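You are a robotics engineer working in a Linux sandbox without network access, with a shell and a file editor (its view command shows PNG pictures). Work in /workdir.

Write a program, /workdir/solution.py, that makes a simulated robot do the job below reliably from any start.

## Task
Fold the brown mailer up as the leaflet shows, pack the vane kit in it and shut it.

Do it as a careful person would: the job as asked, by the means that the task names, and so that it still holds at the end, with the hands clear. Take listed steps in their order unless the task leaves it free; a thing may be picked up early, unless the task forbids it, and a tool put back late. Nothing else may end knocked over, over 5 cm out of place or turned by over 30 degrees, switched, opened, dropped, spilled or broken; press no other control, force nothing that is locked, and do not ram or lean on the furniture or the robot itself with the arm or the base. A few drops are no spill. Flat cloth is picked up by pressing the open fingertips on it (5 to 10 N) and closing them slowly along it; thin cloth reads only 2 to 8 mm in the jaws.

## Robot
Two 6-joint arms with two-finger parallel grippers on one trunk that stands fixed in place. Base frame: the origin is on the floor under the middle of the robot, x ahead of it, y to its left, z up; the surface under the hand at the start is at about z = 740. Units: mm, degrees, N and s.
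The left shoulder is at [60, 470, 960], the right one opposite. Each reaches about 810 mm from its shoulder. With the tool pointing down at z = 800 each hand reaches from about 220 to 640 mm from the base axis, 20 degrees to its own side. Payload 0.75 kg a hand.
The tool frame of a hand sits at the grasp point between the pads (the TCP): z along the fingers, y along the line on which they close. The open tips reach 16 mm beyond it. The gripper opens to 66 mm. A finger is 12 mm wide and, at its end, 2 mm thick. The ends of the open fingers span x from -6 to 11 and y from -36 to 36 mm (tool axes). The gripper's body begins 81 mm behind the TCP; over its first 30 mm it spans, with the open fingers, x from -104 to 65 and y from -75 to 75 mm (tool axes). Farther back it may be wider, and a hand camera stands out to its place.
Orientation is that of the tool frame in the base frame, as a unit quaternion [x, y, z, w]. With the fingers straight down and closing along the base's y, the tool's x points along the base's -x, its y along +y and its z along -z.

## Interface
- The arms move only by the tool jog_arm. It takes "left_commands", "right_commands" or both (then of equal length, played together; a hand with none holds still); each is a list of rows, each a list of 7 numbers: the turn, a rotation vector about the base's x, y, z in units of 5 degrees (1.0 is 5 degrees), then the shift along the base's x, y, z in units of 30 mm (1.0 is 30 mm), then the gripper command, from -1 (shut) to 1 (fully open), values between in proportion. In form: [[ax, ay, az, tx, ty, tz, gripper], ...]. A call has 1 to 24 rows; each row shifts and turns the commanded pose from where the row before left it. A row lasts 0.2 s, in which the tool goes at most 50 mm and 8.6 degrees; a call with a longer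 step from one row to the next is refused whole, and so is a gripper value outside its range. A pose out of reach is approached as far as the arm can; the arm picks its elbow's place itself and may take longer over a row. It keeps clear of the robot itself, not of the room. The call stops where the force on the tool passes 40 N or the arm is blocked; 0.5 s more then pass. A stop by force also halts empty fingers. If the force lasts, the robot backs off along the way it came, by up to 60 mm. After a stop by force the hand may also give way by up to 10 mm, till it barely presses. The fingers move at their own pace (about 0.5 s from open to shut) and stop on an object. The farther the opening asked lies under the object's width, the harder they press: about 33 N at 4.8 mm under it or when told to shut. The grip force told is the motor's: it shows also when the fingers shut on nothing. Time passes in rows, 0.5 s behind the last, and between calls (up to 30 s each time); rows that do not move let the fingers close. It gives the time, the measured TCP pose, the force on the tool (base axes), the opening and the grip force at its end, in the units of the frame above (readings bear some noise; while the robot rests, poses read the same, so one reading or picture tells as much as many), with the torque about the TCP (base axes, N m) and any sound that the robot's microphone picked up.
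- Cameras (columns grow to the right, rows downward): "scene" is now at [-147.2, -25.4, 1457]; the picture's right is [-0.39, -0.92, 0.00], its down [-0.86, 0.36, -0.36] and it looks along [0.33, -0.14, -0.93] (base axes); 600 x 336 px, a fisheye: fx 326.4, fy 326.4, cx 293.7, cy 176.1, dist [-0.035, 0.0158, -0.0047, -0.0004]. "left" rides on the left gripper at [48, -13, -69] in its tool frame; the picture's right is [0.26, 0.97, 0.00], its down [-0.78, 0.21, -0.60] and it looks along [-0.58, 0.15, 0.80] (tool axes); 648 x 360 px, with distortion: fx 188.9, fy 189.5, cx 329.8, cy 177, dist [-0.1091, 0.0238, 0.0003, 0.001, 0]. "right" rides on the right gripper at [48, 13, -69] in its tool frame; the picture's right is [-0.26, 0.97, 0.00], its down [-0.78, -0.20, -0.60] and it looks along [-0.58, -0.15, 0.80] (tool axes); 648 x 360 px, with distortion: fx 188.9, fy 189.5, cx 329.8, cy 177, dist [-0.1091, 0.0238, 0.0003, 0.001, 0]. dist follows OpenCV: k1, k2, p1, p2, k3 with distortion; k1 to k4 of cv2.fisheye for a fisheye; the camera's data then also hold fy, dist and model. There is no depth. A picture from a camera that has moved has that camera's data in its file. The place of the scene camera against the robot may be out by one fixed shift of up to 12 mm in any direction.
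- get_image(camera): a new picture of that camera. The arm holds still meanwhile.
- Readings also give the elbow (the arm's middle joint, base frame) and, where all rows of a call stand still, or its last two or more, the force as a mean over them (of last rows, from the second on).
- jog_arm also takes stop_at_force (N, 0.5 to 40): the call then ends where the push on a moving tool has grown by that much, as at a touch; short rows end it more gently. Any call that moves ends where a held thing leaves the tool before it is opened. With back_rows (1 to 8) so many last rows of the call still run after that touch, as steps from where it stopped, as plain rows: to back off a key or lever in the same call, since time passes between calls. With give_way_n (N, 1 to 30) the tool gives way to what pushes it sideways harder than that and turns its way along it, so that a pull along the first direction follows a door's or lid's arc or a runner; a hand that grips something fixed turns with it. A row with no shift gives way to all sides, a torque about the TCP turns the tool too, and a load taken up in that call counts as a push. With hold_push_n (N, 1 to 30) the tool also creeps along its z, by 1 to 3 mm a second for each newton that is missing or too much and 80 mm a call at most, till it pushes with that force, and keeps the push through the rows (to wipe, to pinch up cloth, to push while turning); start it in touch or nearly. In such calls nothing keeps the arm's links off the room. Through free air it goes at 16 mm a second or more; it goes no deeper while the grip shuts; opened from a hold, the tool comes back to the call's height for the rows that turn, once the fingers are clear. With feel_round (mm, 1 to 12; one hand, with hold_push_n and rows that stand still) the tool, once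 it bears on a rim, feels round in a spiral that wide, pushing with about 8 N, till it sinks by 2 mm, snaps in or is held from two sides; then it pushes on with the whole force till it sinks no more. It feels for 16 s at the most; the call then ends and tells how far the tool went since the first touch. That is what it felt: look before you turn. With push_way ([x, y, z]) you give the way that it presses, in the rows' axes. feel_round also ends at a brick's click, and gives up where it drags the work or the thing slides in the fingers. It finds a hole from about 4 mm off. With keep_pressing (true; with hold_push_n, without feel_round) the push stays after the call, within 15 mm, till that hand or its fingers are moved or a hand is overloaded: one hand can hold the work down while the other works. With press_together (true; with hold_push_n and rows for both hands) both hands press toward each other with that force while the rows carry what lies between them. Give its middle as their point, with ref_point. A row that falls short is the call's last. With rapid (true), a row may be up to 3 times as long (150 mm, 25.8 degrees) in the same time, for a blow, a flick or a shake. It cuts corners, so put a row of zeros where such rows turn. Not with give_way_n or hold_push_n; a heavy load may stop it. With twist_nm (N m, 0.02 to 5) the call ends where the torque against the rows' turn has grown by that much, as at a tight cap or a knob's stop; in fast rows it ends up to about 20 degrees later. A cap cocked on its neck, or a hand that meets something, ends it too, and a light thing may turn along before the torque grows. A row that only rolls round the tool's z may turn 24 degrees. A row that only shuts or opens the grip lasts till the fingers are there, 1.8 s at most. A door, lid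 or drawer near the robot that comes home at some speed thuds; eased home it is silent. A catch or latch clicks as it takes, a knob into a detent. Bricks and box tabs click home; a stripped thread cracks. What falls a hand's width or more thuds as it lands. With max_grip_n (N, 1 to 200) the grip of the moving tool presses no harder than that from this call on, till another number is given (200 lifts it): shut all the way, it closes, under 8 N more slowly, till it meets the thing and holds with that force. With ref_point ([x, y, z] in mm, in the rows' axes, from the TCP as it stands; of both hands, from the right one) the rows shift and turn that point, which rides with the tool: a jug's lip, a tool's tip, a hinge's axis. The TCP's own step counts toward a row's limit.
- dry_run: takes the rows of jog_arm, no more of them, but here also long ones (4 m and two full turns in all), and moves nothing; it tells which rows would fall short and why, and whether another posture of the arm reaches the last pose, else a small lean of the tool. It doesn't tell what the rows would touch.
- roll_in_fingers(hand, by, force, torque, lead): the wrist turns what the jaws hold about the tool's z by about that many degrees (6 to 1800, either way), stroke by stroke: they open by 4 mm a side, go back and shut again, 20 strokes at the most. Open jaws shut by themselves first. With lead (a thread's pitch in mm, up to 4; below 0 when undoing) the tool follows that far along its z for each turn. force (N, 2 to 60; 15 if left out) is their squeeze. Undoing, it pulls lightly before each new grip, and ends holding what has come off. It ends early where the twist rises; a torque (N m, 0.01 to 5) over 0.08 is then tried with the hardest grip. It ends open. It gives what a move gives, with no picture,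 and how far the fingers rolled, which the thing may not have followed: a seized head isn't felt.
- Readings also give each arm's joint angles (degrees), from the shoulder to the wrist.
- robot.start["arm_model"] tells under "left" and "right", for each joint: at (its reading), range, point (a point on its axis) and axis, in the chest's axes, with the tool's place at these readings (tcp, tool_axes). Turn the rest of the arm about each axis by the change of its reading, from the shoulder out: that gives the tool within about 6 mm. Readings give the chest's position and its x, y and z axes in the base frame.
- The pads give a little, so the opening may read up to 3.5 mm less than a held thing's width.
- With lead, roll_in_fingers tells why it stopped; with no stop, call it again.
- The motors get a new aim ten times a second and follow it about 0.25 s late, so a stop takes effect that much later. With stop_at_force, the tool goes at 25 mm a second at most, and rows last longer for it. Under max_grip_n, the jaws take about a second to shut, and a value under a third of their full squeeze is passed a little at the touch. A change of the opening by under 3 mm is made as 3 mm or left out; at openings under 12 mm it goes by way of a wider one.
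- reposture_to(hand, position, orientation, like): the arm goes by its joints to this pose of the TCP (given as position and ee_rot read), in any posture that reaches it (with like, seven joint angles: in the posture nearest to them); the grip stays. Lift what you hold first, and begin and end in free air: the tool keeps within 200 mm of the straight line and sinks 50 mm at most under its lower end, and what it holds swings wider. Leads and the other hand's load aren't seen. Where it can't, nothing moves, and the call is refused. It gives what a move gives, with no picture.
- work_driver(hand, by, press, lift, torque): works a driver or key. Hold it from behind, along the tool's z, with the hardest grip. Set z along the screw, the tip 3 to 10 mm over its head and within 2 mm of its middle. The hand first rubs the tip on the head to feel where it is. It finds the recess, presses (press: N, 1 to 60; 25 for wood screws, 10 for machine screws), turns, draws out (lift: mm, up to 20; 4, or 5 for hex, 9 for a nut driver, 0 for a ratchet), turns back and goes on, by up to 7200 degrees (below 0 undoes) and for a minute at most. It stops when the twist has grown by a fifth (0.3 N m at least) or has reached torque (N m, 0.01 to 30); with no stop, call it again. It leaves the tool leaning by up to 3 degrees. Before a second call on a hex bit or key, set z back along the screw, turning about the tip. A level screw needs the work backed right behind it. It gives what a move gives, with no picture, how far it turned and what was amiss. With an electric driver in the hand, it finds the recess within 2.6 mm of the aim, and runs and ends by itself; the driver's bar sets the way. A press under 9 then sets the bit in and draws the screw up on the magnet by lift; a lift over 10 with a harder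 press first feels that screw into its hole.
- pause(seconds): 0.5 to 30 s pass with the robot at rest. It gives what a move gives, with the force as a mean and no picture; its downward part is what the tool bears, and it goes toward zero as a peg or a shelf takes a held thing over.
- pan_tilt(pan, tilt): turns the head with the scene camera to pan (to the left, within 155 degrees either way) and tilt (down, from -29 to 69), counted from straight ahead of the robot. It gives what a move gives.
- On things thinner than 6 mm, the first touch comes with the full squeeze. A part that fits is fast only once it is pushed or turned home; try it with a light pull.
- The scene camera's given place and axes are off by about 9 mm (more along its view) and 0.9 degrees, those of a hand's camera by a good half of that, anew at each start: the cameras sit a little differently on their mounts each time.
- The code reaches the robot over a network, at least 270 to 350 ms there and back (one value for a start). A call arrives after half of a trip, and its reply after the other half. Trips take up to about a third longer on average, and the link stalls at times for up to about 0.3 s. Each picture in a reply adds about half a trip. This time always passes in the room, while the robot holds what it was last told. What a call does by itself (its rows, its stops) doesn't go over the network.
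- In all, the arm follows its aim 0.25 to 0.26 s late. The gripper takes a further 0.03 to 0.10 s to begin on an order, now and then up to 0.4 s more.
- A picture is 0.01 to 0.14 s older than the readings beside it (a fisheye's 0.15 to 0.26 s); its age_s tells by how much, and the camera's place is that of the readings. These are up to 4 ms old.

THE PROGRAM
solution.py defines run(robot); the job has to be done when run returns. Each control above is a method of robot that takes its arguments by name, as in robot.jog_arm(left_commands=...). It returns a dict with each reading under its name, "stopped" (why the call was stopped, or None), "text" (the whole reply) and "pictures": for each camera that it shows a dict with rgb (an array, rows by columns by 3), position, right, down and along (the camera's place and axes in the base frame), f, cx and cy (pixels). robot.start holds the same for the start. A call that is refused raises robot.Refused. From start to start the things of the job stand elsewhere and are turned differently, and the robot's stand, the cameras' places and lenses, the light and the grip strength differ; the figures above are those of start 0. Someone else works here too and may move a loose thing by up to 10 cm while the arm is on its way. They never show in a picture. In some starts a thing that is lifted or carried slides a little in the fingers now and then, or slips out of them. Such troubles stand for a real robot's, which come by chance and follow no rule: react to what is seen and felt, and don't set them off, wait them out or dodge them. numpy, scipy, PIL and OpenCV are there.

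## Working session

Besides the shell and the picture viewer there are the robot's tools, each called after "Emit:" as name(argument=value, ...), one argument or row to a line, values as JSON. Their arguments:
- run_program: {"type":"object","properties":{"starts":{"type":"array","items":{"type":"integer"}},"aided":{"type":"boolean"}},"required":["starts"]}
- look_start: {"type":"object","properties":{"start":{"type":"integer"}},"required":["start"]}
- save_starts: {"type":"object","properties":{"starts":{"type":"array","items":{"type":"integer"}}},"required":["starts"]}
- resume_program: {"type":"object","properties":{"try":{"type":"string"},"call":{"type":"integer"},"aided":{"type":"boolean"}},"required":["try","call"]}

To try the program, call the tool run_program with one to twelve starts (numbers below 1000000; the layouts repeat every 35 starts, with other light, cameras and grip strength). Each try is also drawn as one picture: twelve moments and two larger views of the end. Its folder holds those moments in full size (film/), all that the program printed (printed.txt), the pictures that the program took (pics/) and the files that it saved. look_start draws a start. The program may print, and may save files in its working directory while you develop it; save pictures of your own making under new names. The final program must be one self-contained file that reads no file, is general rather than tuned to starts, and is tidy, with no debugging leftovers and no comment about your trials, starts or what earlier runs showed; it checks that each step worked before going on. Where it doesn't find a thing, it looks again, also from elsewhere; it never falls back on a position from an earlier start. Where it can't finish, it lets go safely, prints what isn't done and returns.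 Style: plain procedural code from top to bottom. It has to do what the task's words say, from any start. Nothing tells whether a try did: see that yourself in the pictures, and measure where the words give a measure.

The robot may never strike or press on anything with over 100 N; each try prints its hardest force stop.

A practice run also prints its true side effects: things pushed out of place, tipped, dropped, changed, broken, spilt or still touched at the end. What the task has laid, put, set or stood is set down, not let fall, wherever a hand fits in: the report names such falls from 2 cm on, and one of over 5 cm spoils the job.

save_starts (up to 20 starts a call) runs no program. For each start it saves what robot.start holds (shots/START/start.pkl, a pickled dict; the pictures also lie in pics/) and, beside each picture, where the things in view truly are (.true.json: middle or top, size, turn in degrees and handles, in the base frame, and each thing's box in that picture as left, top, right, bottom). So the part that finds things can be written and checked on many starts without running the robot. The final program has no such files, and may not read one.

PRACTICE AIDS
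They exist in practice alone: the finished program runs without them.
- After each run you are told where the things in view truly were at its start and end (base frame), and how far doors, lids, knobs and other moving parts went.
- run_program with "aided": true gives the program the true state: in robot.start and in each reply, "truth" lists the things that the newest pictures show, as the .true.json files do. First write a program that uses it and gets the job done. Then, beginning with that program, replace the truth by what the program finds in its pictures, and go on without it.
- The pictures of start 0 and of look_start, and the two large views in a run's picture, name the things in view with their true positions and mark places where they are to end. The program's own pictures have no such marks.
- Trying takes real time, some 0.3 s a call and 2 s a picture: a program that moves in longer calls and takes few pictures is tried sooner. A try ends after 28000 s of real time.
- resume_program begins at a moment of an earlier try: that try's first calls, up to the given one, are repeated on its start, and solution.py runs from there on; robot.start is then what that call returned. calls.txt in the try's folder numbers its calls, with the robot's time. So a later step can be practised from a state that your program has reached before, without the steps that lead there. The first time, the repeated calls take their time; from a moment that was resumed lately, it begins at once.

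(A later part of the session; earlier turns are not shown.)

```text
truly, parts that move: brown mailer tuck flap turns from 90 (shut) to 0 (open) degrees: -0 at the start, -0 to 0.4 on the way, 0.3 at the end; brown mailer lid turns from 90 (shut) to 0 (open) degrees: -0 at the start, -10.2 to 1 on the way, 0.5 at the end; brown mailer right lid wing turns from 90 (shut) to 0 (open) degrees: 0 at the start, -11 to 1 on the way, -0.6 at the end; brown mailer left front ear turns from 90 (shut) to 0 (open) degrees: -0 at the start, -37.2 to 172 on the way, 89.5 at the end; brown mailer front wall turns from 90 (shut) to 0 (open) degrees: 0 at the start, 0 to 150.7 on the way, 89.9 at the end; brown mailer left lid wing turns from 90 (shut) to 0 (open) degrees: 0 at the start, 0 to 0.6 on the way, 0.5 at the end; brown mailer back wall turns from 90 (shut) to 0 (open) degrees: -0 at the start, -0.1 to 145.9 on the way, 85 at the end; brown mailer right back ear turns from 90 (shut) to 0 (open) degrees: 0 at the start, -22.1 to 172 on the way, 91.2 at the end
Stopped: the tabs of the left side wall do not click. Not done: the left tabs, the right side wall, the right tabs, packing the kit, the right wing, the left wing, shutting the lid.

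start 143: the program ran to its end; ended at 986 s after 477 calls; force stops 0; side effects: none; picture: runs/087_start143/film.png
truly, at the start (base frame, mm): brown mailer middle [278.0, -43.0, 741.0], turned 29.0 degrees; vane kit middle [269.0, -212.0, 753.0], turned -155.0 degrees; brown mailer inside top [276.0, -40.0, 743.0], turned 29.0 degrees; brown mailer right back ear middle [334.0, 77.0, 741.0], turned to 0.0 degrees (shut 90.0, open 0.0); brown mailer right outer wall middle [379.0, 13.0, 741.0], turned to -0.0 degrees (shut 90.0, open 0.0); brown mailer right wall top middle [405.0, 27.0, 741.0], turned to 0.0 degrees (shut 90.0, open 0.0); brown mailer right inner wall middle [430.0, 42.0, 741.0], turned to 0.0 degrees (shut 90.0, open 0.0); brown mailer right lid wing middle [285.0, 141.0, 741.0], turned to 0.0 degrees (shut 90.0, open 0.0); brown mailer back wall middle [240.0, 26.0, 741.0], turned to -0.0 degrees (shut 90.0, open 0.0); brown mailer right front ear middle [410.0, -58.0, 741.0], turned to -0.0 degrees (shut 90.0, open 0.0); brown mailer lid middle [202.0, 93.0, 741.0], turned to -0.0 degrees (shut 90.0, open 0.0); brown mailer front wall middle [317.0, -112.0, 741.0], turned to 0.0 degrees (shut 90.0, open 0.0); brown mailer tuck flap middle [166.0, 157.0, 741.0], turned to -0.0 degrees (shut 90.0, open 0.0); brown mailer left front ear middle [222.0, -164.0, 741.0], turned to -0.0 degrees (shut 90.0, open 0.0); leaflet middle [734.0, -7.0, 873.0], turned -98.0 degrees
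truly, at the end (base frame, mm): brown mailer middle [378.0, -7.0, 741.0], turned -90.0 degrees; vane kit middle [380.0, -7.0, 756.0], turned -99.0 degrees; brown mailer right wall top middle [378.0, -93.0, 795.0], turned to 86.6 degrees (shut 90.0, open 0.0); brown mailer left wall top middle [378.0, 78.0, 795.0], turned to 85.4 degrees (shut 90.0, open 0.0); brown mailer right front ear middle [348.0, -93.0, 767.0], turned to 89.4 degrees (shut 90.0, open 0.0); brown mailer right outer wall middle [378.0, -96.0, 768.0], turned to 89.5 degrees (shut 90.0, open 0.0); brown mailer right inner wall middle [378.0, -89.0, 769.0], turned to 92.6 degrees (shut 90.0, open 0.0); brown mailer right lid wing middle [379.0, -84.0, 773.0], turned to 90.9 degrees (shut 90.0, open 0.0); brown mailer left outer wall middle [378.0, 81.0, 768.0], turned to 89.5 degrees (shut 90.0, open 0.0); brown mailer right back ear middle [407.0, -92.0, 766.0], turned to 89.5 degrees (shut 90.0, open 0.0); brown mailer left lid wing middle [378.0, 69.0, 773.0], turned to 91.0 degrees (shut 90.0, open 0.0); brown mailer lid middle [378.0, -7.0, 792.0], turned to 91.3 degrees (shut 90.0, open 0.0); brown mailer front wall middle [325.0, -7.0, 768.0], turned to 89.2 degrees (shut 90.0, open 0.0); brown mailer tuck flap middle [328.0, -7.0, 767.0], turned to 88.2 degrees (shut 90.0, open 0.0); brown mailer back wall middle [430.0, -7.0, 768.0], turned to 91.2 degrees (shut 90.0, open 0.0)
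truly, parts that move: brown mailer right back ear turns from 90 (shut) to 0 (open) degrees: 0 at the start, -21.4 to 172 on the way, 89.5 at the end; brown mailer right outer wall turns from 90 (shut) to 0 (open) degrees: -0 at the start, -0.1 to 90.4 on the way, 89.5 at the end; brown mailer right wall top turns from 90 (shut) to 0 (open) degrees: 0 at the start, -0.3 to 98.6 on the way, 86.6 at the end; brown mailer right inner wall turns from 90 (shut) to 0 (open) degrees: 0 at the start, 0 to 109.4 on the way, 92.6 at the end; brown mailer right lid wing turns from 90 (shut) to 0 (open) degrees: 0 at the start, -13.2 to 172 on the way, 90.9 at the end; brown mailer back wall turns from 90 (shut) to 0 (open) degrees: -0 at the start, -0.1 to 145.8 on the way, 91.2 at the end; brown mailer right front ear turns from 90 (shut) to 0 (open) degrees: -0 at the start, -25.3 to 172 on the way, 89.4 at the end; brown mailer lid turns from 90 (shut) to 0 (open) degrees: -0 at the start, -41.8 to 91.4 on the way, 91.3 at the end
The mailer is folded, packed and shut.
```

```bash
cd /workdir && cat src/g_sides.py && ls runs/087_start111 runs/087_start111/film runs/087_start111/pics && cat runs/087_start111/printed.txt
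```

```text
# ---------------------------------------------------------------- the side walls

# outer wall, top and inner wall; the leading fingertip's place along the inner wall and off it; lean, opening, tilt
ROLL = ((15, 6, 5, 35, 15, 45, 0, 8), (32, 10, 9, 34, 7, 45, 0, 18), (52, 14, 12, 32, 3, 45, 0, 30),
        (72, 18, 16, 31, 3, 45, 20, 38), (88, 28, 16, 31, 3, 45, 44, 38), (90, 55, 15, 31, 4, 38, 48, 38),
        (90, 74, 16, 32, 4.5, 30, 50, 38), (90, 88, 32, 34, 4.5, 15, 46, 38), (90, 88, 57, 35, 3, 4, 34, 38))


def side_pose(hand, x, z, lean, opening, tilt):
    """A hand that closes across its side wall, with its leading fingertip at this place."""
    origin, frame = mailer_pose()
    s = -SIDE[hand]
    turn = ry(s * lean)
    place = [s * x, tilt / 3, z] + turn @ [s * opening / 2, 0, 0]
    return Pose(origin + frame @ place, frame @ turn @ axes(90, tilt), grip_for(opening) if opening > 12 else -1.0)


def roll_way(hand):
    """One finger takes the side up and over the ears while the other comes to lie outside."""
    way = []
    for outer, top, inner, along, off, *rest in ROLL:
        turns = np.radians(np.cumsum([outer, top, inner, -90]))
        x, z = [88.3, CARD / 2] + np.array([np.cos(turns), np.sin(turns)]) @ [53, 6.9, along, off]
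        way.append(side_pose(hand, x, z, *rest))
    return way


def heeled(hand, pose, degrees):
    """The pose of a hand that holds the mailer, when that is tipped over the base's edge on this hand's side."""
    origin, frame = mailer_pose()
    pivot = origin + frame @ [-SIDE[hand] * 88.3, 0, 0]
    turn = rotmat(-SIDE[hand] * degrees * frame[:, 1])
    return Pose(pivot + turn @ (pose.place - pivot), turn @ pose.axes, pose.grip)


def raise_side(robot, hand):
    """The holding hand heels the mailer over, so that the other gets its fingers under the flat side and takes it up."""
    holder = OTHER[hand]
    travel(robot, then=roll_way(hand), **{hand: side_pose(hand, 235, 70, 45, 0, 0)})
    settle(robot, hand, 3)
    look(robot, hand)
    level, way = goal_pose(holder), roll_way(hand)
    go(robot, **{holder: [heeled(holder, level, d) for d in (0, 5, 10)],
                 hand: [side_pose(hand, 235, z, 45, 0, 0) for z in (50, 30, 13)]}, step=10)
    move(robot, hand, [side_pose(hand, 184, 13, 45, 0, 0)], step=10)
    move(robot, hand, way[:1], step=8)
    go(robot, **{holder: [heeled(holder, level, 5), level], hand: way[:2]}, step=8)
    move(robot, hand, way[2:], step=6)


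def retake_side(robot, hand):
    """Gets the jaws round a side that has sprung half open. The outer finger stands it up, the other bends it in."""
    rows = ((150, 110, 45, 66), (112, 92, 52, 66), (50, 94, 52, 66), (43, 84, 42, 60), (45, 61, 30, 49), (48, 41, 15, 42))
    way = [side_pose(hand, *row, 38) for row in rows] + roll_way(hand)[-1:]
    travel(robot, then=way, **{hand: way[0]})
    look(robot, hand)
    move(robot, hand, [side_pose(hand, *row, 38) for row in rows[1:]] + roll_way(hand)[-1:], step=7)


def pinch_side(robot, hand):
    """Pinches the inner wall in against the ears, low enough to make its tabs slide over the base.
    The loosened jaws then wipe it down till the tabs stand in their slots."""
    def here(**changes):
        pose = goal_pose(hand)
        return pose._replace(place=np.r_[pose.place[:2], tip_pose(hand).place[2]], push=0 * UP)._replace(**changes)

    for height in (20, 15, 11):
        move(robot, hand, [side_pose(hand, 65, height, 0, 27, 38)], step=6)
        bear_down(robot, hand, 14)
        move(robot, hand, [side_pose(hand, 80.5, height - 1, 0, 9.5, 38)], step=4, rest=2)
        if width(hand) < 11:
            break
    feel(hand, 5, 25, 'the side wall')
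    for grip, push in ((12, 22), (8, 16)):
        if S['clicks'] < 2:
            move(robot, hand, [here()], step=4, rest=2, max_grip_n=grip)
            move(robot, hand, [here(push=-push * UP)], step=4)
    move(robot, hand, [here(push=-4 * UP), here(grip=grip_for(34))], step=5, rest=1, max_grip_n=200)
    move(robot, hand, [shifted(goal_pose(hand), 72 * UP)], step=13)


def roll_side(robot, hand):
    """Rolls a side wall over its ears and pinches its inner wall in against them."""
    names = [f'{hand} {part}' for part in ('outer', 'top', 'inner')]
    survey(robot, names)
    if angle(names[0]) > 78:
        return
    bring_back(robot, OTHER[hand])
    hold(robot, OTHER[hand])
    S['clicks'] = 0
    if angle(names[0]) < 25:
        raise_side(robot, hand)
    else:
        retake_side(robot, hand)
    for name in names:
        expect(name, 90, 3)
    pinch_side(robot, hand)
    let_go(robot, OTHER[hand])
    survey(robot, names)
    if angle(names[0]) < 78:
        raise Trouble(f'the {hand} side wall has sprung open')


def seat_tabs(robot, hand):
    """Presses on a side wall's top, which levels it and drives both tabs home."""
    s = -SIDE[hand]
    for part, bend in (('outer', 90), ('top', 85), ('inner', 95), ('front ear', 90), ('back ear', 90)):
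        expect(f'{hand} {part}', bend, 1)
    for name in ('front', 'back'):
        expect(name, 89.5, 1)
    survey(robot)
    for y, force in ((-4, 24), (-4, 30), (6, 30), (-26, 30)):
        top = at(s * 83.5, y, 57, inward(hand), 4, 0, -16 * s, grip=-1.0)
        travel(robot, then=[top], **{hand: shifted(top, [-25, 0, 50])})
        press(robot, force, **{hand: top})
        wait(robot, 2)
        lift_off(robot, hand, 40, 0)
        if S['clicks'] >= 2:
            return
    raise Trouble(f'the tabs of the {hand} side wall do not click')
runs/087_start111:
calls.txt
film
film.png
pics
printed.txt
solution.py

runs/087_start111/film:
00_0s.png
01_52s.png
02_80s.png
03_116s.png
04_180s.png
05_242s.png
06_306s.png
07_404s.png
08_458s.png
09_538s.png
10_578s.png
11_696s.png

runs/087_start111/pics:
000_left.json
000_left.png
000_right.json
000_right.png
000_scene.json
000_scene.png
007_scene.json
007_scene.png
009_left.json
009_left.png
010_right.json
010_right.png
013_left.json
013_left.png
014_right.json
014_right.png
017_left.json
017_left.png
018_right.json
018_right.png
026_left.json
026_left.png
027_right.json
027_right.png
030_left.json
030_left.png
031_right.json
031_right.png
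041_scene.json
041_scene.png
043_right.json
043_right.png
054_scene.json
054_scene.png
055_scene.json
055_scene.png
066_scene.json
066_scene.png
076_scene.json
076_scene.png
087_scene.json
087_scene.png
089_left.json
089_left.png
090_right.json
090_right.png
092_left.json
092_left.png
093_right.json
093_right.png
096_left.json
096_left.png
097_right.json
097_right.png
105_left.json
105_left.png
106_right.json
106_right.png
108_left.json
108_left.png
109_right.json
109_right.png
118_scene.json
118_scene.png
119_scene.json
119_scene.png
120_scene.json
120_scene.png
123_left.json
123_left.png
124_right.json
124_right.png
156_left.json
156_left.png
161_scene.json
161_scene.png
176_scene.json
176_scene.png
177_scene.json
177_scene.png
194_scene.json
194_scene.png
195_scene.json
195_scene.png
198_right.json
198_right.png
222_scene.json
222_scene.png
223_scene.json
223_scene.png
225_left.json
225_left.png
230_right.json
230_right.png
238_right.json
238_right.png
249_scene.json
249_scene.png
251_right.json
251_right.png
256_left.json
256_left.png
264_left.json
264_left.png
275_scene.json
275_scene.png
277_right.json
277_right.png
284_left.json
284_left.png
308_scene.json
308_scene.png
309_scene.json
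309_scene.png
344_scene.json
344_scene.png
Stopped: the tabs of the left side wall do not click. Not done: the left tabs, the right side wall, the right tabs, packing the kit, the right wing, the left wing, shutting the lid.
```

```bash
cd /workdir && cat src/j_run.py && cat mk.sh && cat all.py && cat src/z_dev.py && cat ed.py && wc -l src/*.py
```

```text
# ---------------------------------------------------------------- the job

def draw_back(robot):
    """Sets the kit down if it is in the hand, lets go of the card and takes both hands out of the work."""
    for _ in range(3):
        try:
            if S['carrying'] and width('right') > 40:
                pose = goal_pose('right')
                press(robot, 6, right=shifted(pose, (TABLE + 14 - pose.place[2]) * UP))
            S['carrying'] = False
            poses = {h: goal_pose(h)._replace(push=np.zeros(3)) for h in HANDS
                     if np.linalg.norm(goal_pose(h).place - home(h).place) > 15}
            for hand, pose in poses.items():
                move(robot, hand, [pose._replace(grip=grip_for(min(width(hand) + 20, OPENING)))], rest=1, max_grip_n=200)
            for hand in list(poses)[::-1]:
                lift_off(robot, hand, 50, 15)
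            may_have_moved(8, 4)
            go_home(robot)
            for hand in HANDS:
                reposture(robot, hand, S['goal'][hand])
            return
        except Trouble:
            S['carrying'] = False


def attempt(robot, tries, step, *args):
    """Does a step. After a mishap the hands draw back, what they felt of their friction in it is dropped,
    and the step begins again with a fresh look."""
    trail = dict(S['trail'])
    for S['mishaps'] in range(tries):
        try:
            return step(robot, *args)
        except Trouble:
            S['trail'] = dict(trail)
            draw_back(robot)
            S['trail'] = dict(trail)
            if S['mishaps'] == tries - 1:
                raise


def run(robot):
    start_state(robot)
    steps = [('making room', 8, get_ready), ('the front wall', 10, raise_front), ('the back wall', 6, raise_back)]
    steps += [(f'the {hand} ears', 6, fold_ears, hand) for hand in HANDS[::-1]]
    for hand in HANDS:
        steps += [(f'the {hand} side wall', 6, roll_side, hand), (f'the {hand} tabs', 2, seat_tabs, hand)]
    steps += [('packing the kit', 6, pack_kit)]
    steps += [(f'the {hand} wing', 6, fold_wing, hand) for hand in HANDS[::-1]]
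    steps += [('shutting the lid', 6, shut_lid)]
    for i, (_, *step) in enumerate(steps):
        try:
            attempt(robot, *step)
        except Trouble as trouble:
            print(f'Stopped: {trouble}. Not done: ' + ', '.join(name for name, *_ in steps[i:]) + '.')
            return
    draw_back(robot)
    print('The mailer is folded, packed and shut.')
cat src/a_*.py src/b_*.py src/c_*.py $(ls src/[d-y]_*.py 2>/dev/null) src/z_dev.py $1 > solution.py; python3 -m py_compile solution.py; date
def main(robot): job(robot)

import pickle, copy, glob, sys, traceback
def short(t): return t['name'].replace('brown mailer ','').replace('wall top','top').replace(' wall','').replace('lid wing','wing').replace(' flap','')
def where():
    f=sys._getframe(2); out=[]
    while f:
        if f.f_code.co_filename==where.__code__.co_filename and f.f_code.co_name not in ('send','go','move','run','job','attempt','main','f','take','<lambda>','_track','_attempt','step_'): out.append(f'{f.f_code.co_name}:{f.f_lineno-f.f_code.co_firstlineno}')
        f=f.f_back
    return out[::-1]
class Log:
    def __init__(s,robot):
        s.r=robot; s.start=robot.start; s.Refused=robot.Refused; s.log=[('start',{},s.strip(robot.start))]; s.n=0; s.truth={}; s.note(robot.start)
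    def note(s,r):
        if 'truth' in r: s.truth=s.truth|{short(t):t for t in r['truth']}
    def strip(s,r):
        d={k:v for k,v in r.items() if k!='pictures'}
        d['pictures']={c:{k:(v if k!='rgb' else cv2.imencode('.png',v[:,:,::-1])[1]) for k,v in p.items()} for c,p in r.get('pictures',{}).items()}
        return d
    def __getattr__(s,n):
        def f(**k):
            st=copy.deepcopy({a:b for a,b in S.items() if a!='reply'})
            if s.log: s.log[-1][2]['after']=st
            r=getattr(s.r,n)(**k); d=s.strip(r); d['where']=where(); s.n+=1; d['n']=s.n; d['S']=st; s.log.append((n,k,d)); s.note(r)
            return r
        return f
    def mark(s,text): s.log[-1][2].setdefault('marks',[]).append(text)
    def save(s):
        s.log[-1][2]['after']=copy.deepcopy({a:b for a,b in S.items() if a!='reply'})
        pickle.dump(s.log,open('log.pkl','wb'))
np.set_printoptions(precision=1,suppress=True,linewidth=170)
def resume(robot,run,call):
    L=pickle.load(open(sorted(glob.glob(f'/workdir/runs/{run:03d}_*' if isinstance(run,int) else '/workdir/runs/'+run))[-1]+'/log.pkl','rb'))
    i=[j for j,e in enumerate(L) if e[2].get('n')==call][0]
    S.update(L[i][2]['after']); S.update({k:v for k,v in L[i][2]['S'].items() if k in ('goal','lead','grip','push','sent')}); S['reply']=[e[2] for e in L[:i+1] if 'left_position' in e[2]][-1]
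    robot.log=[e for e in L[:i+1]]; robot.n=call
    for e in robot.log: e[2]['pictures']={}; robot.note(e[2])
def auto_resume(robot,*runs):
    best=[]
    for run in runs:
        for d in glob.glob(f'/workdir/runs/{run:03d}_*'):
            for e in pickle.load(open(d+'/log.pkl','rb'))[1:]:
                if 'left_position' in e[2] and e[0]!='get_image':
                    best.append((sum(np.abs(np.subtract(e[2][k],robot.start[k])).sum() for k in ('left_position','right_position','time_s')),-run,d.split('/')[-1],e[2]['n']))
    print('resumed',min(best)); resume(robot,*min(best)[2:])
def local(hand):
    o,R=mailer_pose(); return R.T@(tip_pose(hand)[0]-o)
def say(robot,msg='',names=(),hand=None):
    T=robot.truth; m=T.get('brown mailer')
    s=f'[{robot.n}] {msg} '+' '.join(f"{''.join(w[0] for w in n.split()) if ' ' in n else n}={T[n]['now']:.0f}" for n in names if n in T)
    if m: s+=" M%.0f,%.0f,%.0f,%.0f"%(*m['centre'][:2],m['yaw'],m['tilt'])
    if hand: s+=f" tip{local(hand)} lag{mailer_pose()[1].T@(tip_pose(hand)[0]-goal_pose(hand)[0])} F{S['reply'][hand+'_ft_force']}"
    print(s)
def cheat(robot):
    for n in CREASES:
        if n in robot.truth: expect(n,robot.truth[n]['now'],1.0)
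job=run; track0=track; attempt0=attempt
def run(robot):
    global track, attempt
    robot=Log(robot)
    def _track(pic,*a,**k):
        r=track0(pic,*a,**k); robot.mark(f'{r:.2f}'); return r
    def _attempt(robot,tries,step,*args):
        def step_(robot,*args):
            robot.mark(f'>{step.__name__} {args}')
            try: return step(robot,*args)
            except Trouble as e:
                robot.mark(f'TROUBLE {e}'); print(f'[{robot.n}] {step.__name__}: {str(e)[:70]}'); raise
        return attempt0(robot,tries,step_,*args)
    track,attempt=_track,_attempt
    try: main(robot)
    except Trouble as e: print('TROUBLE',e)
    finally: robot.save()
def sub(f,a,b,n=1):
    s=open('/workdir/src/'+f).read(); assert s.count(a)>=1,(f,a); assert n!=1 or s.count(a)==1,(f,a,s.count(a)); open('/workdir/src/'+f,'w').write(s.replace(a,b))
def fn(f,name,new):
    """replace a whole top-level function"""
    import re
    s=open('/workdir/src/'+f).read(); m=re.search(r'^def '+name+r'\(.*?(?=^\n\n\S|\Z)',s,re.S|re.M); assert m,name
    open('/workdir/src/'+f,'w').write(s[:m.start()]+new.strip('\n')+'\n'+s[m.end():])
  161 src/a_kin.py
  338 src/b_see.py
  254 src/c_move.py
  187 src/d_prep.py
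  235 src/e_fold.py
  111 src/f_ears.py
  122 src/g_sides.py
   78 src/h_pack.py
  135 src/i_lid.py
   59 src/j_run.py
   72 src/z_dev.py
 1752 total
```

View /workdir/runs/087_start111/film.png

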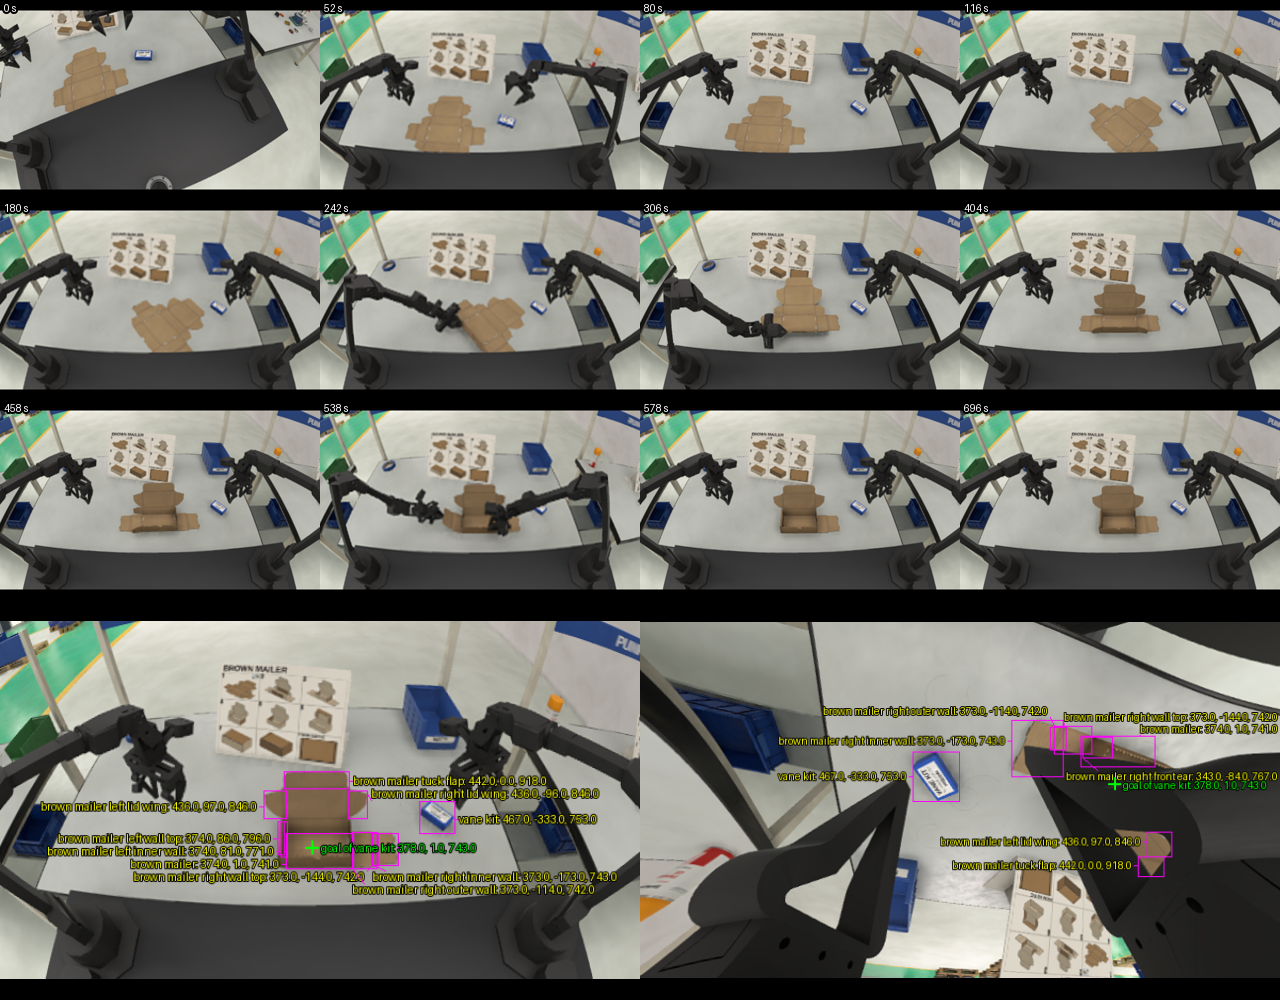

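```bash
cd /workdir && cat src/c_move.py
```

```text
# ---------------------------------------------------------------- moving
# A pose tells where the middle between the fingertips truly is, in the base frame, with the tool's axes, the grip
# and the force to push with. Each joint is sent ahead of its goal by its friction, in the way that it turns.

STIFFNESS = np.array([2.3, 3.0, 4.5, 1.0, 1.8, 0.7])
UP = np.array([0.0, 0.0, 1.0])
OPENING = 66.0

Pose = namedtuple('Pose', 'place axes grip push', defaults=(None, np.zeros(3)))


class Trouble(Exception):
    pass


def axes(heading, tilt=0.0, roll=0.0, lean=0.0):
    """Tool axes: the fingers point tilt degrees off straight down toward heading, and lean degrees to the left of it.
    With no roll they close across the heading and the camera looks along it."""
    return rz(heading) @ rx(lean) @ ry(-tilt) @ rz(roll) @ np.diag([-1.0, 1, -1])


def pose_of(hand, q):
    p, R = forward(hand, q + S['x'][JOINTS[hand]])
    return Pose(p + R @ TIP, R)


def tip_pose(hand):
    return pose_of(hand, joints(hand))


def goal_pose(hand):
    return pose_of(hand, S['goal'][hand])._replace(grip=S['grip'][hand], push=S['push'][hand])


def joints_for(hand, pose, near=None):
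    return inverse(hand, pose.place - pose.axes @ TIP, pose.axes, near) - S['x'][JOINTS[hand]]


def between(a, b, t):
    return Pose(a.place + (b.place - a.place) * t, rotmat(rotvec(b.axes @ a.axes.T) * t) @ a.axes)


def shifted(pose, by):
    return pose._replace(place=pose.place + by)


def levers(hand, q):
    """How far the fingertips go, in mm, for a degree of each joint."""
    return np.array([pose_of(hand, q + 0.01 * e).place - pose_of(hand, q).place for e in np.eye(6)]) / 0.01


def bend_for(hand, q, force):
    """How far each joint has to be sent past its place for the fingertips to push with this force."""
    return np.degrees(levers(hand, q)) / 1000 @ force / STIFFNESS if np.any(force) else np.zeros(6)


def go(robot, left=None, right=None, step=25.0, rest=0, **options):
    """Takes one hand or both through their poses, in step with each other, by at most step mm a row."""
    paths = {h: [goal_pose(h)] + list(p) for h, p in zip(HANDS, (left, right)) if p}
    length = max(len(p) for p in paths.values())
    aims = []
    for i in range(1, length):
        legs = {h: (p[min(i, len(p)) - 1], p[min(i, len(p) - 1)]) for h, p in paths.items()}
        count = max(max(np.linalg.norm(b.place - a.place) / step, np.linalg.norm(b.push - a.push) / 5,
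                        np.linalg.norm(rotvec(b.axes @ a.axes.T)) / min(7.5, 0.7 * step)) for a, b in legs.values())
        count = max(1, int(np.ceil(count - 0.05)))
        shares = np.arange(1, count + 1) / count
        if i == length - 1 and step > 12:
            shares = np.r_[shares[:-1], 1 - 0.3 / count, 1]
        grips = dict(S['grip'])
        for t in shares:
            for h, (a, b) in legs.items():
                q = joints_for(h, between(a, b, t), S['goal'][h])
                S['lead'][h] = np.clip(S['lead'][h] + (q - S['goal'][h]) / 0.12, -1, 1)
                S['goal'][h], S['push'][h] = q, a.push + (b.push - a.push) * t
                if b.grip is not None:
                    S['grip'][h] = grips[h] + (b.grip - grips[h]) * t
                S['sent'][h] = q - (S['trail'][h] * turning(h)).sum(0) + bend_for(h, q, S['push'][h])
            aims.append({h: (*forward(h, S['sent'][h]), S['grip'][h]) for h in paths})
    send(robot, aims + aims[-1:] * rest, options)
    for h in paths:
        if step > 12 and not np.any(S['push'][h]):
            learn_friction(h, 0.4)


def note(reply):
    S['reply'] = reply
    S['clicks'] += ' '.join(re.findall('heard:.*', reply['text'])).count('click')


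def send(robot, aims, options):
    """Turns aims into rows and plays them. A card that slides off a finger stops a call; the rest is played on."""
    hands = list(aims[0])
    while aims:
        rows, origins = [], []
        for i, aim in enumerate(aims):
            last = aims[i - 1] if i else S['aim']
            steps = {h: np.r_[rotvec(aim[h][1] @ last[h][1].T) / 5, (aim[h][0] - last[h][0]) / 30] for h in hands}
            parts = max(int(max(np.linalg.norm(s[:3]) / 1.7, np.linalg.norm(s[3:]) / 1.65)) + 1 for s in steps.values())
            if len(rows) + parts > 24 or (len(rows) > 12 and len(aims) > 24 and len(aims) - i < 5):
                break
            rows += [{h: [*(steps[h] / parts).round(6).tolist(), float(aim[h][2])] for h in hands}] * parts
            origins += [i] * parts
        note(robot.jog_arm(**{h + '_commands': [row[h] for row in rows] for h in hands}, **options))
        fault = S['reply']['stopped'] or next((line for line in S['reply']['text'].splitlines() if 'out of reach' in line), None)
        slipped = fault and re.search(r'row (\d+).*held thing left', S['reply']['text'])
        if slipped:
            S['aim'].update({h: aim_after_stop(h) for h in hands})
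            aims = aims[origins[int(slipped[1]) - 1]:]
        elif fault:
            for h in hands:
                rest_where_it_is(h)
                S['aim'][h] = aim_after_stop(h)
            raise Trouble(str(fault))
        else:
            S['aim'].update({h: aim[:2] for h, aim in aims[origins[-1]].items()})
            aims = aims[origins[-1] + 1:]


def aim_after_stop(hand):
    """A stopped arm is kept where it is, so its motors aim higher by its sag."""
    return forward(hand, joints(hand) - 0.8 * S['trail'][hand].mean(0))


def rest_where_it_is(hand):
    S['aim'][hand] = reading(hand)
    S['goal'][hand] = S['sent'][hand] = joints(hand)
    S['lead'][hand], S['push'][hand] = np.zeros(6), np.zeros(3)


def turning(hand):
    """For each joint, how far it has last turned backward and forward, as shares of one."""
    return (1 + np.outer([-1, 1], S['lead'][hand])) / 2


def learn_friction(hand, gain):
    """After a move through free air, what each joint trails its command by tells its friction and sag."""
    news = np.clip(joints(hand) - S['sent'][hand] - S['trail'][hand], -1.2, 1.2)
    S['trail'][hand] = S['trail'][hand] + gain * news * (turning(hand) > 0.95)


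def move(robot, hand, poses, **options):
    go(robot, **{hand: poses}, **options)


def settle(robot, hand, within=2.2, tries=2):
    """Works off what a hand in free air is away from its goal by."""
    goal = goal_pose(hand)
    for _ in range(tries):
        off = np.linalg.norm(tip_pose(hand).place - goal.place)
        if off < within:
            return
        if off > 14:
            raise Trouble(f'something is in the way of the {hand} hand')
        learn_friction(hand, 1.0)
        S['goal'][hand] = joints(hand)
        move(robot, hand, [goal], step=5)


def bear_down(robot, hand, most):
    """Changes the downward push of a hand that bears on something so that it comes to the height of its goal."""
    goal, q = goal_pose(hand), S['goal'][hand]
    high = tip_pose(hand).place[2] - goal.place[2]
    if abs(high) > 1.5:
        give = levers(hand, q)[:, 2] @ bend_for(hand, q, UP)
        move(robot, hand, [goal._replace(push=-UP * np.clip(0.9 * high / give - goal.push[2], 0, most))], step=5)


def wait(robot, seconds):
    note(robot.pause(seconds=seconds))


def feel(hand, least, most, what):
    """Makes sure that the jaws hold something of this thickness."""
    if not least <= width(hand) <= most:
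        raise Trouble(f'{what} is not in the jaws')


def posture_for(hand, poses, wrist=0):
    """Joint angles at the first pose, with the wrist bent the way that leaves its joints room through all of them."""
    choices = []
    for flip in [wrist] if wrist else (1, -1):
        q = joints_for(hand, poses[0])
        way = [np.r_[q[:3], wrap(q[3:] * [1, flip, 1] + np.array([90, 0, 90]) * (1 - flip))]]
        for a, b in zip(poses, poses[1:]):
            for t in (0.25, 0.5, 0.75, 1):
                way.append(joints_for(hand, between(a, b, t), way[-1]))
        room = ([175, 115, 175] - np.abs(np.array(way)[:, 3:] - [0, 10, 0])).min()
        choices.append((min(room, 10), way[0][4] * S['goal'][hand][4] > 0, flip, way[0]))
    return max(choices)[-1]


def reposture(robot, hand, wanted):
    """Takes an arm by its joints to these angles, or to some close by if it finds no way there."""
    for nudge in (0, 3, -3, 6):
        q = wanted - [0, nudge, 0, 0, 0, 0]
        p, R = forward(hand, q)
        try:
            S['reply'] = robot.reposture_to(hand=hand, position=p.tolist(), orientation=Rotation.from_matrix(R).as_quat().tolist(),
                                            like=np.insert(q * SENSE[hand], 2, 0).tolist())
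        except robot.Refused:
            continue
        rest_where_it_is(hand)
        if S['reply']['stopped']:
            raise Trouble(S['reply']['stopped'])
        S['aim'][hand], S['goal'][hand], S['sent'][hand] = (p, R), q, q
        return
    raise Trouble(f'the {hand} arm finds no way to its next posture')


def grip_for(opening):
    return opening / OPENING * 2 - 1


def home(hand):
    return Pose(np.array([330.0, 310.0 * SIDE[hand], TABLE + 230]), axes(-30 * SIDE[hand]), 1.0)


def swing(hand, pose, end):
    """A way to a pose along which the joints turn evenly, so that none of them meets its end."""
    start, first = S['goal'][hand], goal_pose(hand)
    count = int(max(np.abs(end - start).max() / 7.0, np.linalg.norm(pose.place - first.place) / 35)) + 1
    way = [pose_of(hand, start + (end - start) * t)._replace(place=first.place + (pose.place - first.place) * t)
           for t in np.arange(1, count) / count]
    return [p._replace(grip=pose.grip) for p in way] + [pose]


def travel(robot, then=(), wrist=0, **poses):
    """Takes hands through free air to these poses, ready for the ones that follow.
    A wrist that has to bend the other way does so out at the side."""
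    ways = {}
    for hand, pose in poses.items():
        end = posture_for(hand, [pose, *then], wrist)
        if end[4] * S['goal'][hand][4] < 0:
            aside = joints_for(hand, home(hand))[:3]
            if np.abs(S['goal'][hand][:3] - aside).max() > 5:
                there = np.r_[aside, S['goal'][hand][3:]]
                move(robot, hand, swing(hand, pose_of(hand, there)._replace(grip=pose.grip), there), step=40)
            reposture(robot, hand, np.r_[aside, end[3:]])
        ways[hand] = swing(hand, pose, end)
    go(robot, **ways, step=40)


def backed(pose, by):
    """The pose drawn back along its fingers."""
    return shifted(pose, -by * pose.axes[:, 2])


def at(x, y, z, heading=0.0, tilt=0.0, roll=0.0, lean=0.0, grip=None, push=(0, 0, 0), finger=(0, 0, 0)):
    """A pose in the mailer's axes. With finger, the point meant lies that far along the jaws toward the given side."""
    origin, turn = mailer_pose()
    R = axes(heading, tilt, roll, lean)
    offset = R[:, 1] * np.sign(R[:, 1] @ finger) * np.linalg.norm(finger)
    return Pose(origin + turn @ ([x, y, z] - offset), turn @ R, grip, turn @ push)
```

```bash
cd /workdir && sed -n 270,345p runs/087_start111/calls.txt | cut -c1-260
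```

```text
270 583.2 s jog_arm
271 584.9 s jog_arm
272 587.7 s pause
273 589.3 s jog_arm
274 590.6 s jog_arm
275 591.8 s jog_arm
276 593.2 s jog_arm
277 595.2 s jog_arm
278 596.3 s jog_arm
279 599.1 s pause
280 601.2 s jog_arm
281 602.4 s jog_arm
282 603.7 s jog_arm
283 605.2 s jog_arm
284 607.1 s jog_arm
285 610.0 s pause
286 611.8 s jog_arm
287 613.0 s jog_arm
288 614.4 s jog_arm
289 615.9 s jog_arm
290 617.7 s jog_arm
291 618.7 s jog_arm
292 621.5 s pause
293 623.6 s jog_arm
294 624.8 s jog_arm
295 626.2 s jog_arm
296 627.6 s jog_arm
297 629.1 s jog_arm
298 630.5 s jog_arm
299 634.4 s jog_arm
300 635.5 s reposture_to
301 636.5 s reposture_to
302 636.9 s get_image
303 640.6 s jog_arm
304 642.1 s jog_arm
305 643.7 s jog_arm
306 646.5 s pause
307 648.2 s jog_arm
308 649.5 s jog_arm
309 650.7 s jog_arm
310 652.1 s jog_arm
311 654.0 s jog_arm
312 655.0 s jog_arm
313 657.8 s pause
314 659.8 s jog_arm
315 661.1 s jog_arm
316 662.3 s jog_arm
317 663.8 s jog_arm
318 665.6 s jog_arm
319 668.5 s pause
320 670.4 s jog_arm
321 671.6 s jog_arm
322 673.1 s jog_arm
323 674.5 s jog_arm
324 676.4 s jog_arm
325 677.7 s jog_arm
326 680.5 s pause
327 682.6 s jog_arm
328 683.8 s jog_arm
329 685.2 s jog_arm
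330 686.8 s jog_arm
331 688.2 s jog_arm
332 689.7 s jog_arm
333 693.5 s jog_arm
334 694.6 s reposture_to
335 695.6 s reposture_to
```

```bash
cd /workdir && sed -n 236,270p runs/087_start111/calls.txt | cut -c1-200; echo; ls runs/087_start122/pics | grep png | tr '\n' ' '; echo; grep -n get_image runs/087_start122/calls.txt | tail -12; python3 - <<'E'
import cv2,numpy as np
def crop(p,box,s=4):
    im=cv2.imread(p); x0,y0,x1,y1=box
    return cv2.resize(im[y0:y1,x0:x1],None,fx=s,fy=s,interpolation=cv2.INTER_CUBIC)
d='runs/087_start111/pics/'
a=[crop(d+n+'_scene.png',(230,130,390,250),4) for n in ('275','308','344')]
b=[cv2.imread(d+n+'.png') for n in ('277_right','284_left')]
top=np.hstack(a); bot=np.hstack([cv2.resize(x,(960,533)) for x in b])
cv2.imwrite('v_111.png',np.vstack([top,bot]))
E
```

```text
236 510.4 s get_image
237 515.1 s jog_arm
238 515.4 s get_image
239 518.0 s jog_arm
240 519.6 s jog_arm
241 520.9 s jog_arm
242 523.3 s jog_arm
243 526.7 s reposture_to
244 529.5 s jog_arm
245 529.9 s get_image
246 532.6 s jog_arm
247 534.6 s jog_arm
248 535.9 s jog_arm
249 538.2 s jog_arm
250 543.9 s jog_arm
251 545.7 s jog_arm
252 546.9 s jog_arm
253 548.1 s jog_arm
254 549.7 s jog_arm
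255 551.1 s jog_arm
256 553.0 s jog_arm
257 555.2 s jog_arm
258 556.9 s jog_arm
259 558.7 s jog_arm
260 560.9 s jog_arm
261 563.0 s jog_arm
262 564.8 s jog_arm
263 566.5 s jog_arm
264 569.5 s jog_arm
265 573.1 s reposture_to
266 576.8 s jog_arm
267 577.1 s get_image
268 578.1 s get_image
269 581.8 s jog_arm
270 583.2 s jog_arm

000_left.png 000_right.png 000_scene.png 007_scene.png 009_left.png 010_right.png 013_left.png 014_right.png 017_left.png 018_right.png 026_left.png 027_right.png 030_left.png 031_right.png 040_scene.png 042_right.png 054_scene.png 055_scene.png 068_scene.png 078_scene.png 087_scene.png 098_scene.png 108_scene.png 110_left.png 111_right.png 113_left.png 114_right.png 117_left.png 118_right.png 125_left.png 126_right.png 128_left.png 130_right.png 138_scene.png 139_scene.png 140_scene.png 143_left.png 144_right.png 175_left.png 180_scene.png 194_scene.png 195_scene.png 212_scene.png 213_scene.png 216_right.png 240_scene.png 241_scene.png 243_left.png 248_right.png 256_right.png 267_scene.png 269_right.png 274_left.png 282_left.png 292_scene.png 294_right.png 301_left.png 325_scene.png 326_scene.png 363_scene.png 
215:215 454.4 s get_image
222:222 468.6 s get_image
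232:232 491.1 s get_image
234:234 495.7 s get_image
239:239 506.4 s get_image
246:246 520.8 s get_image
256:256 543.2 s get_image
258:258 548.0 s get_image
265:265 562.8 s get_image
287:287 609.9 s get_image
288:288 610.7 s get_image
324:324 671.0 s get_image
```

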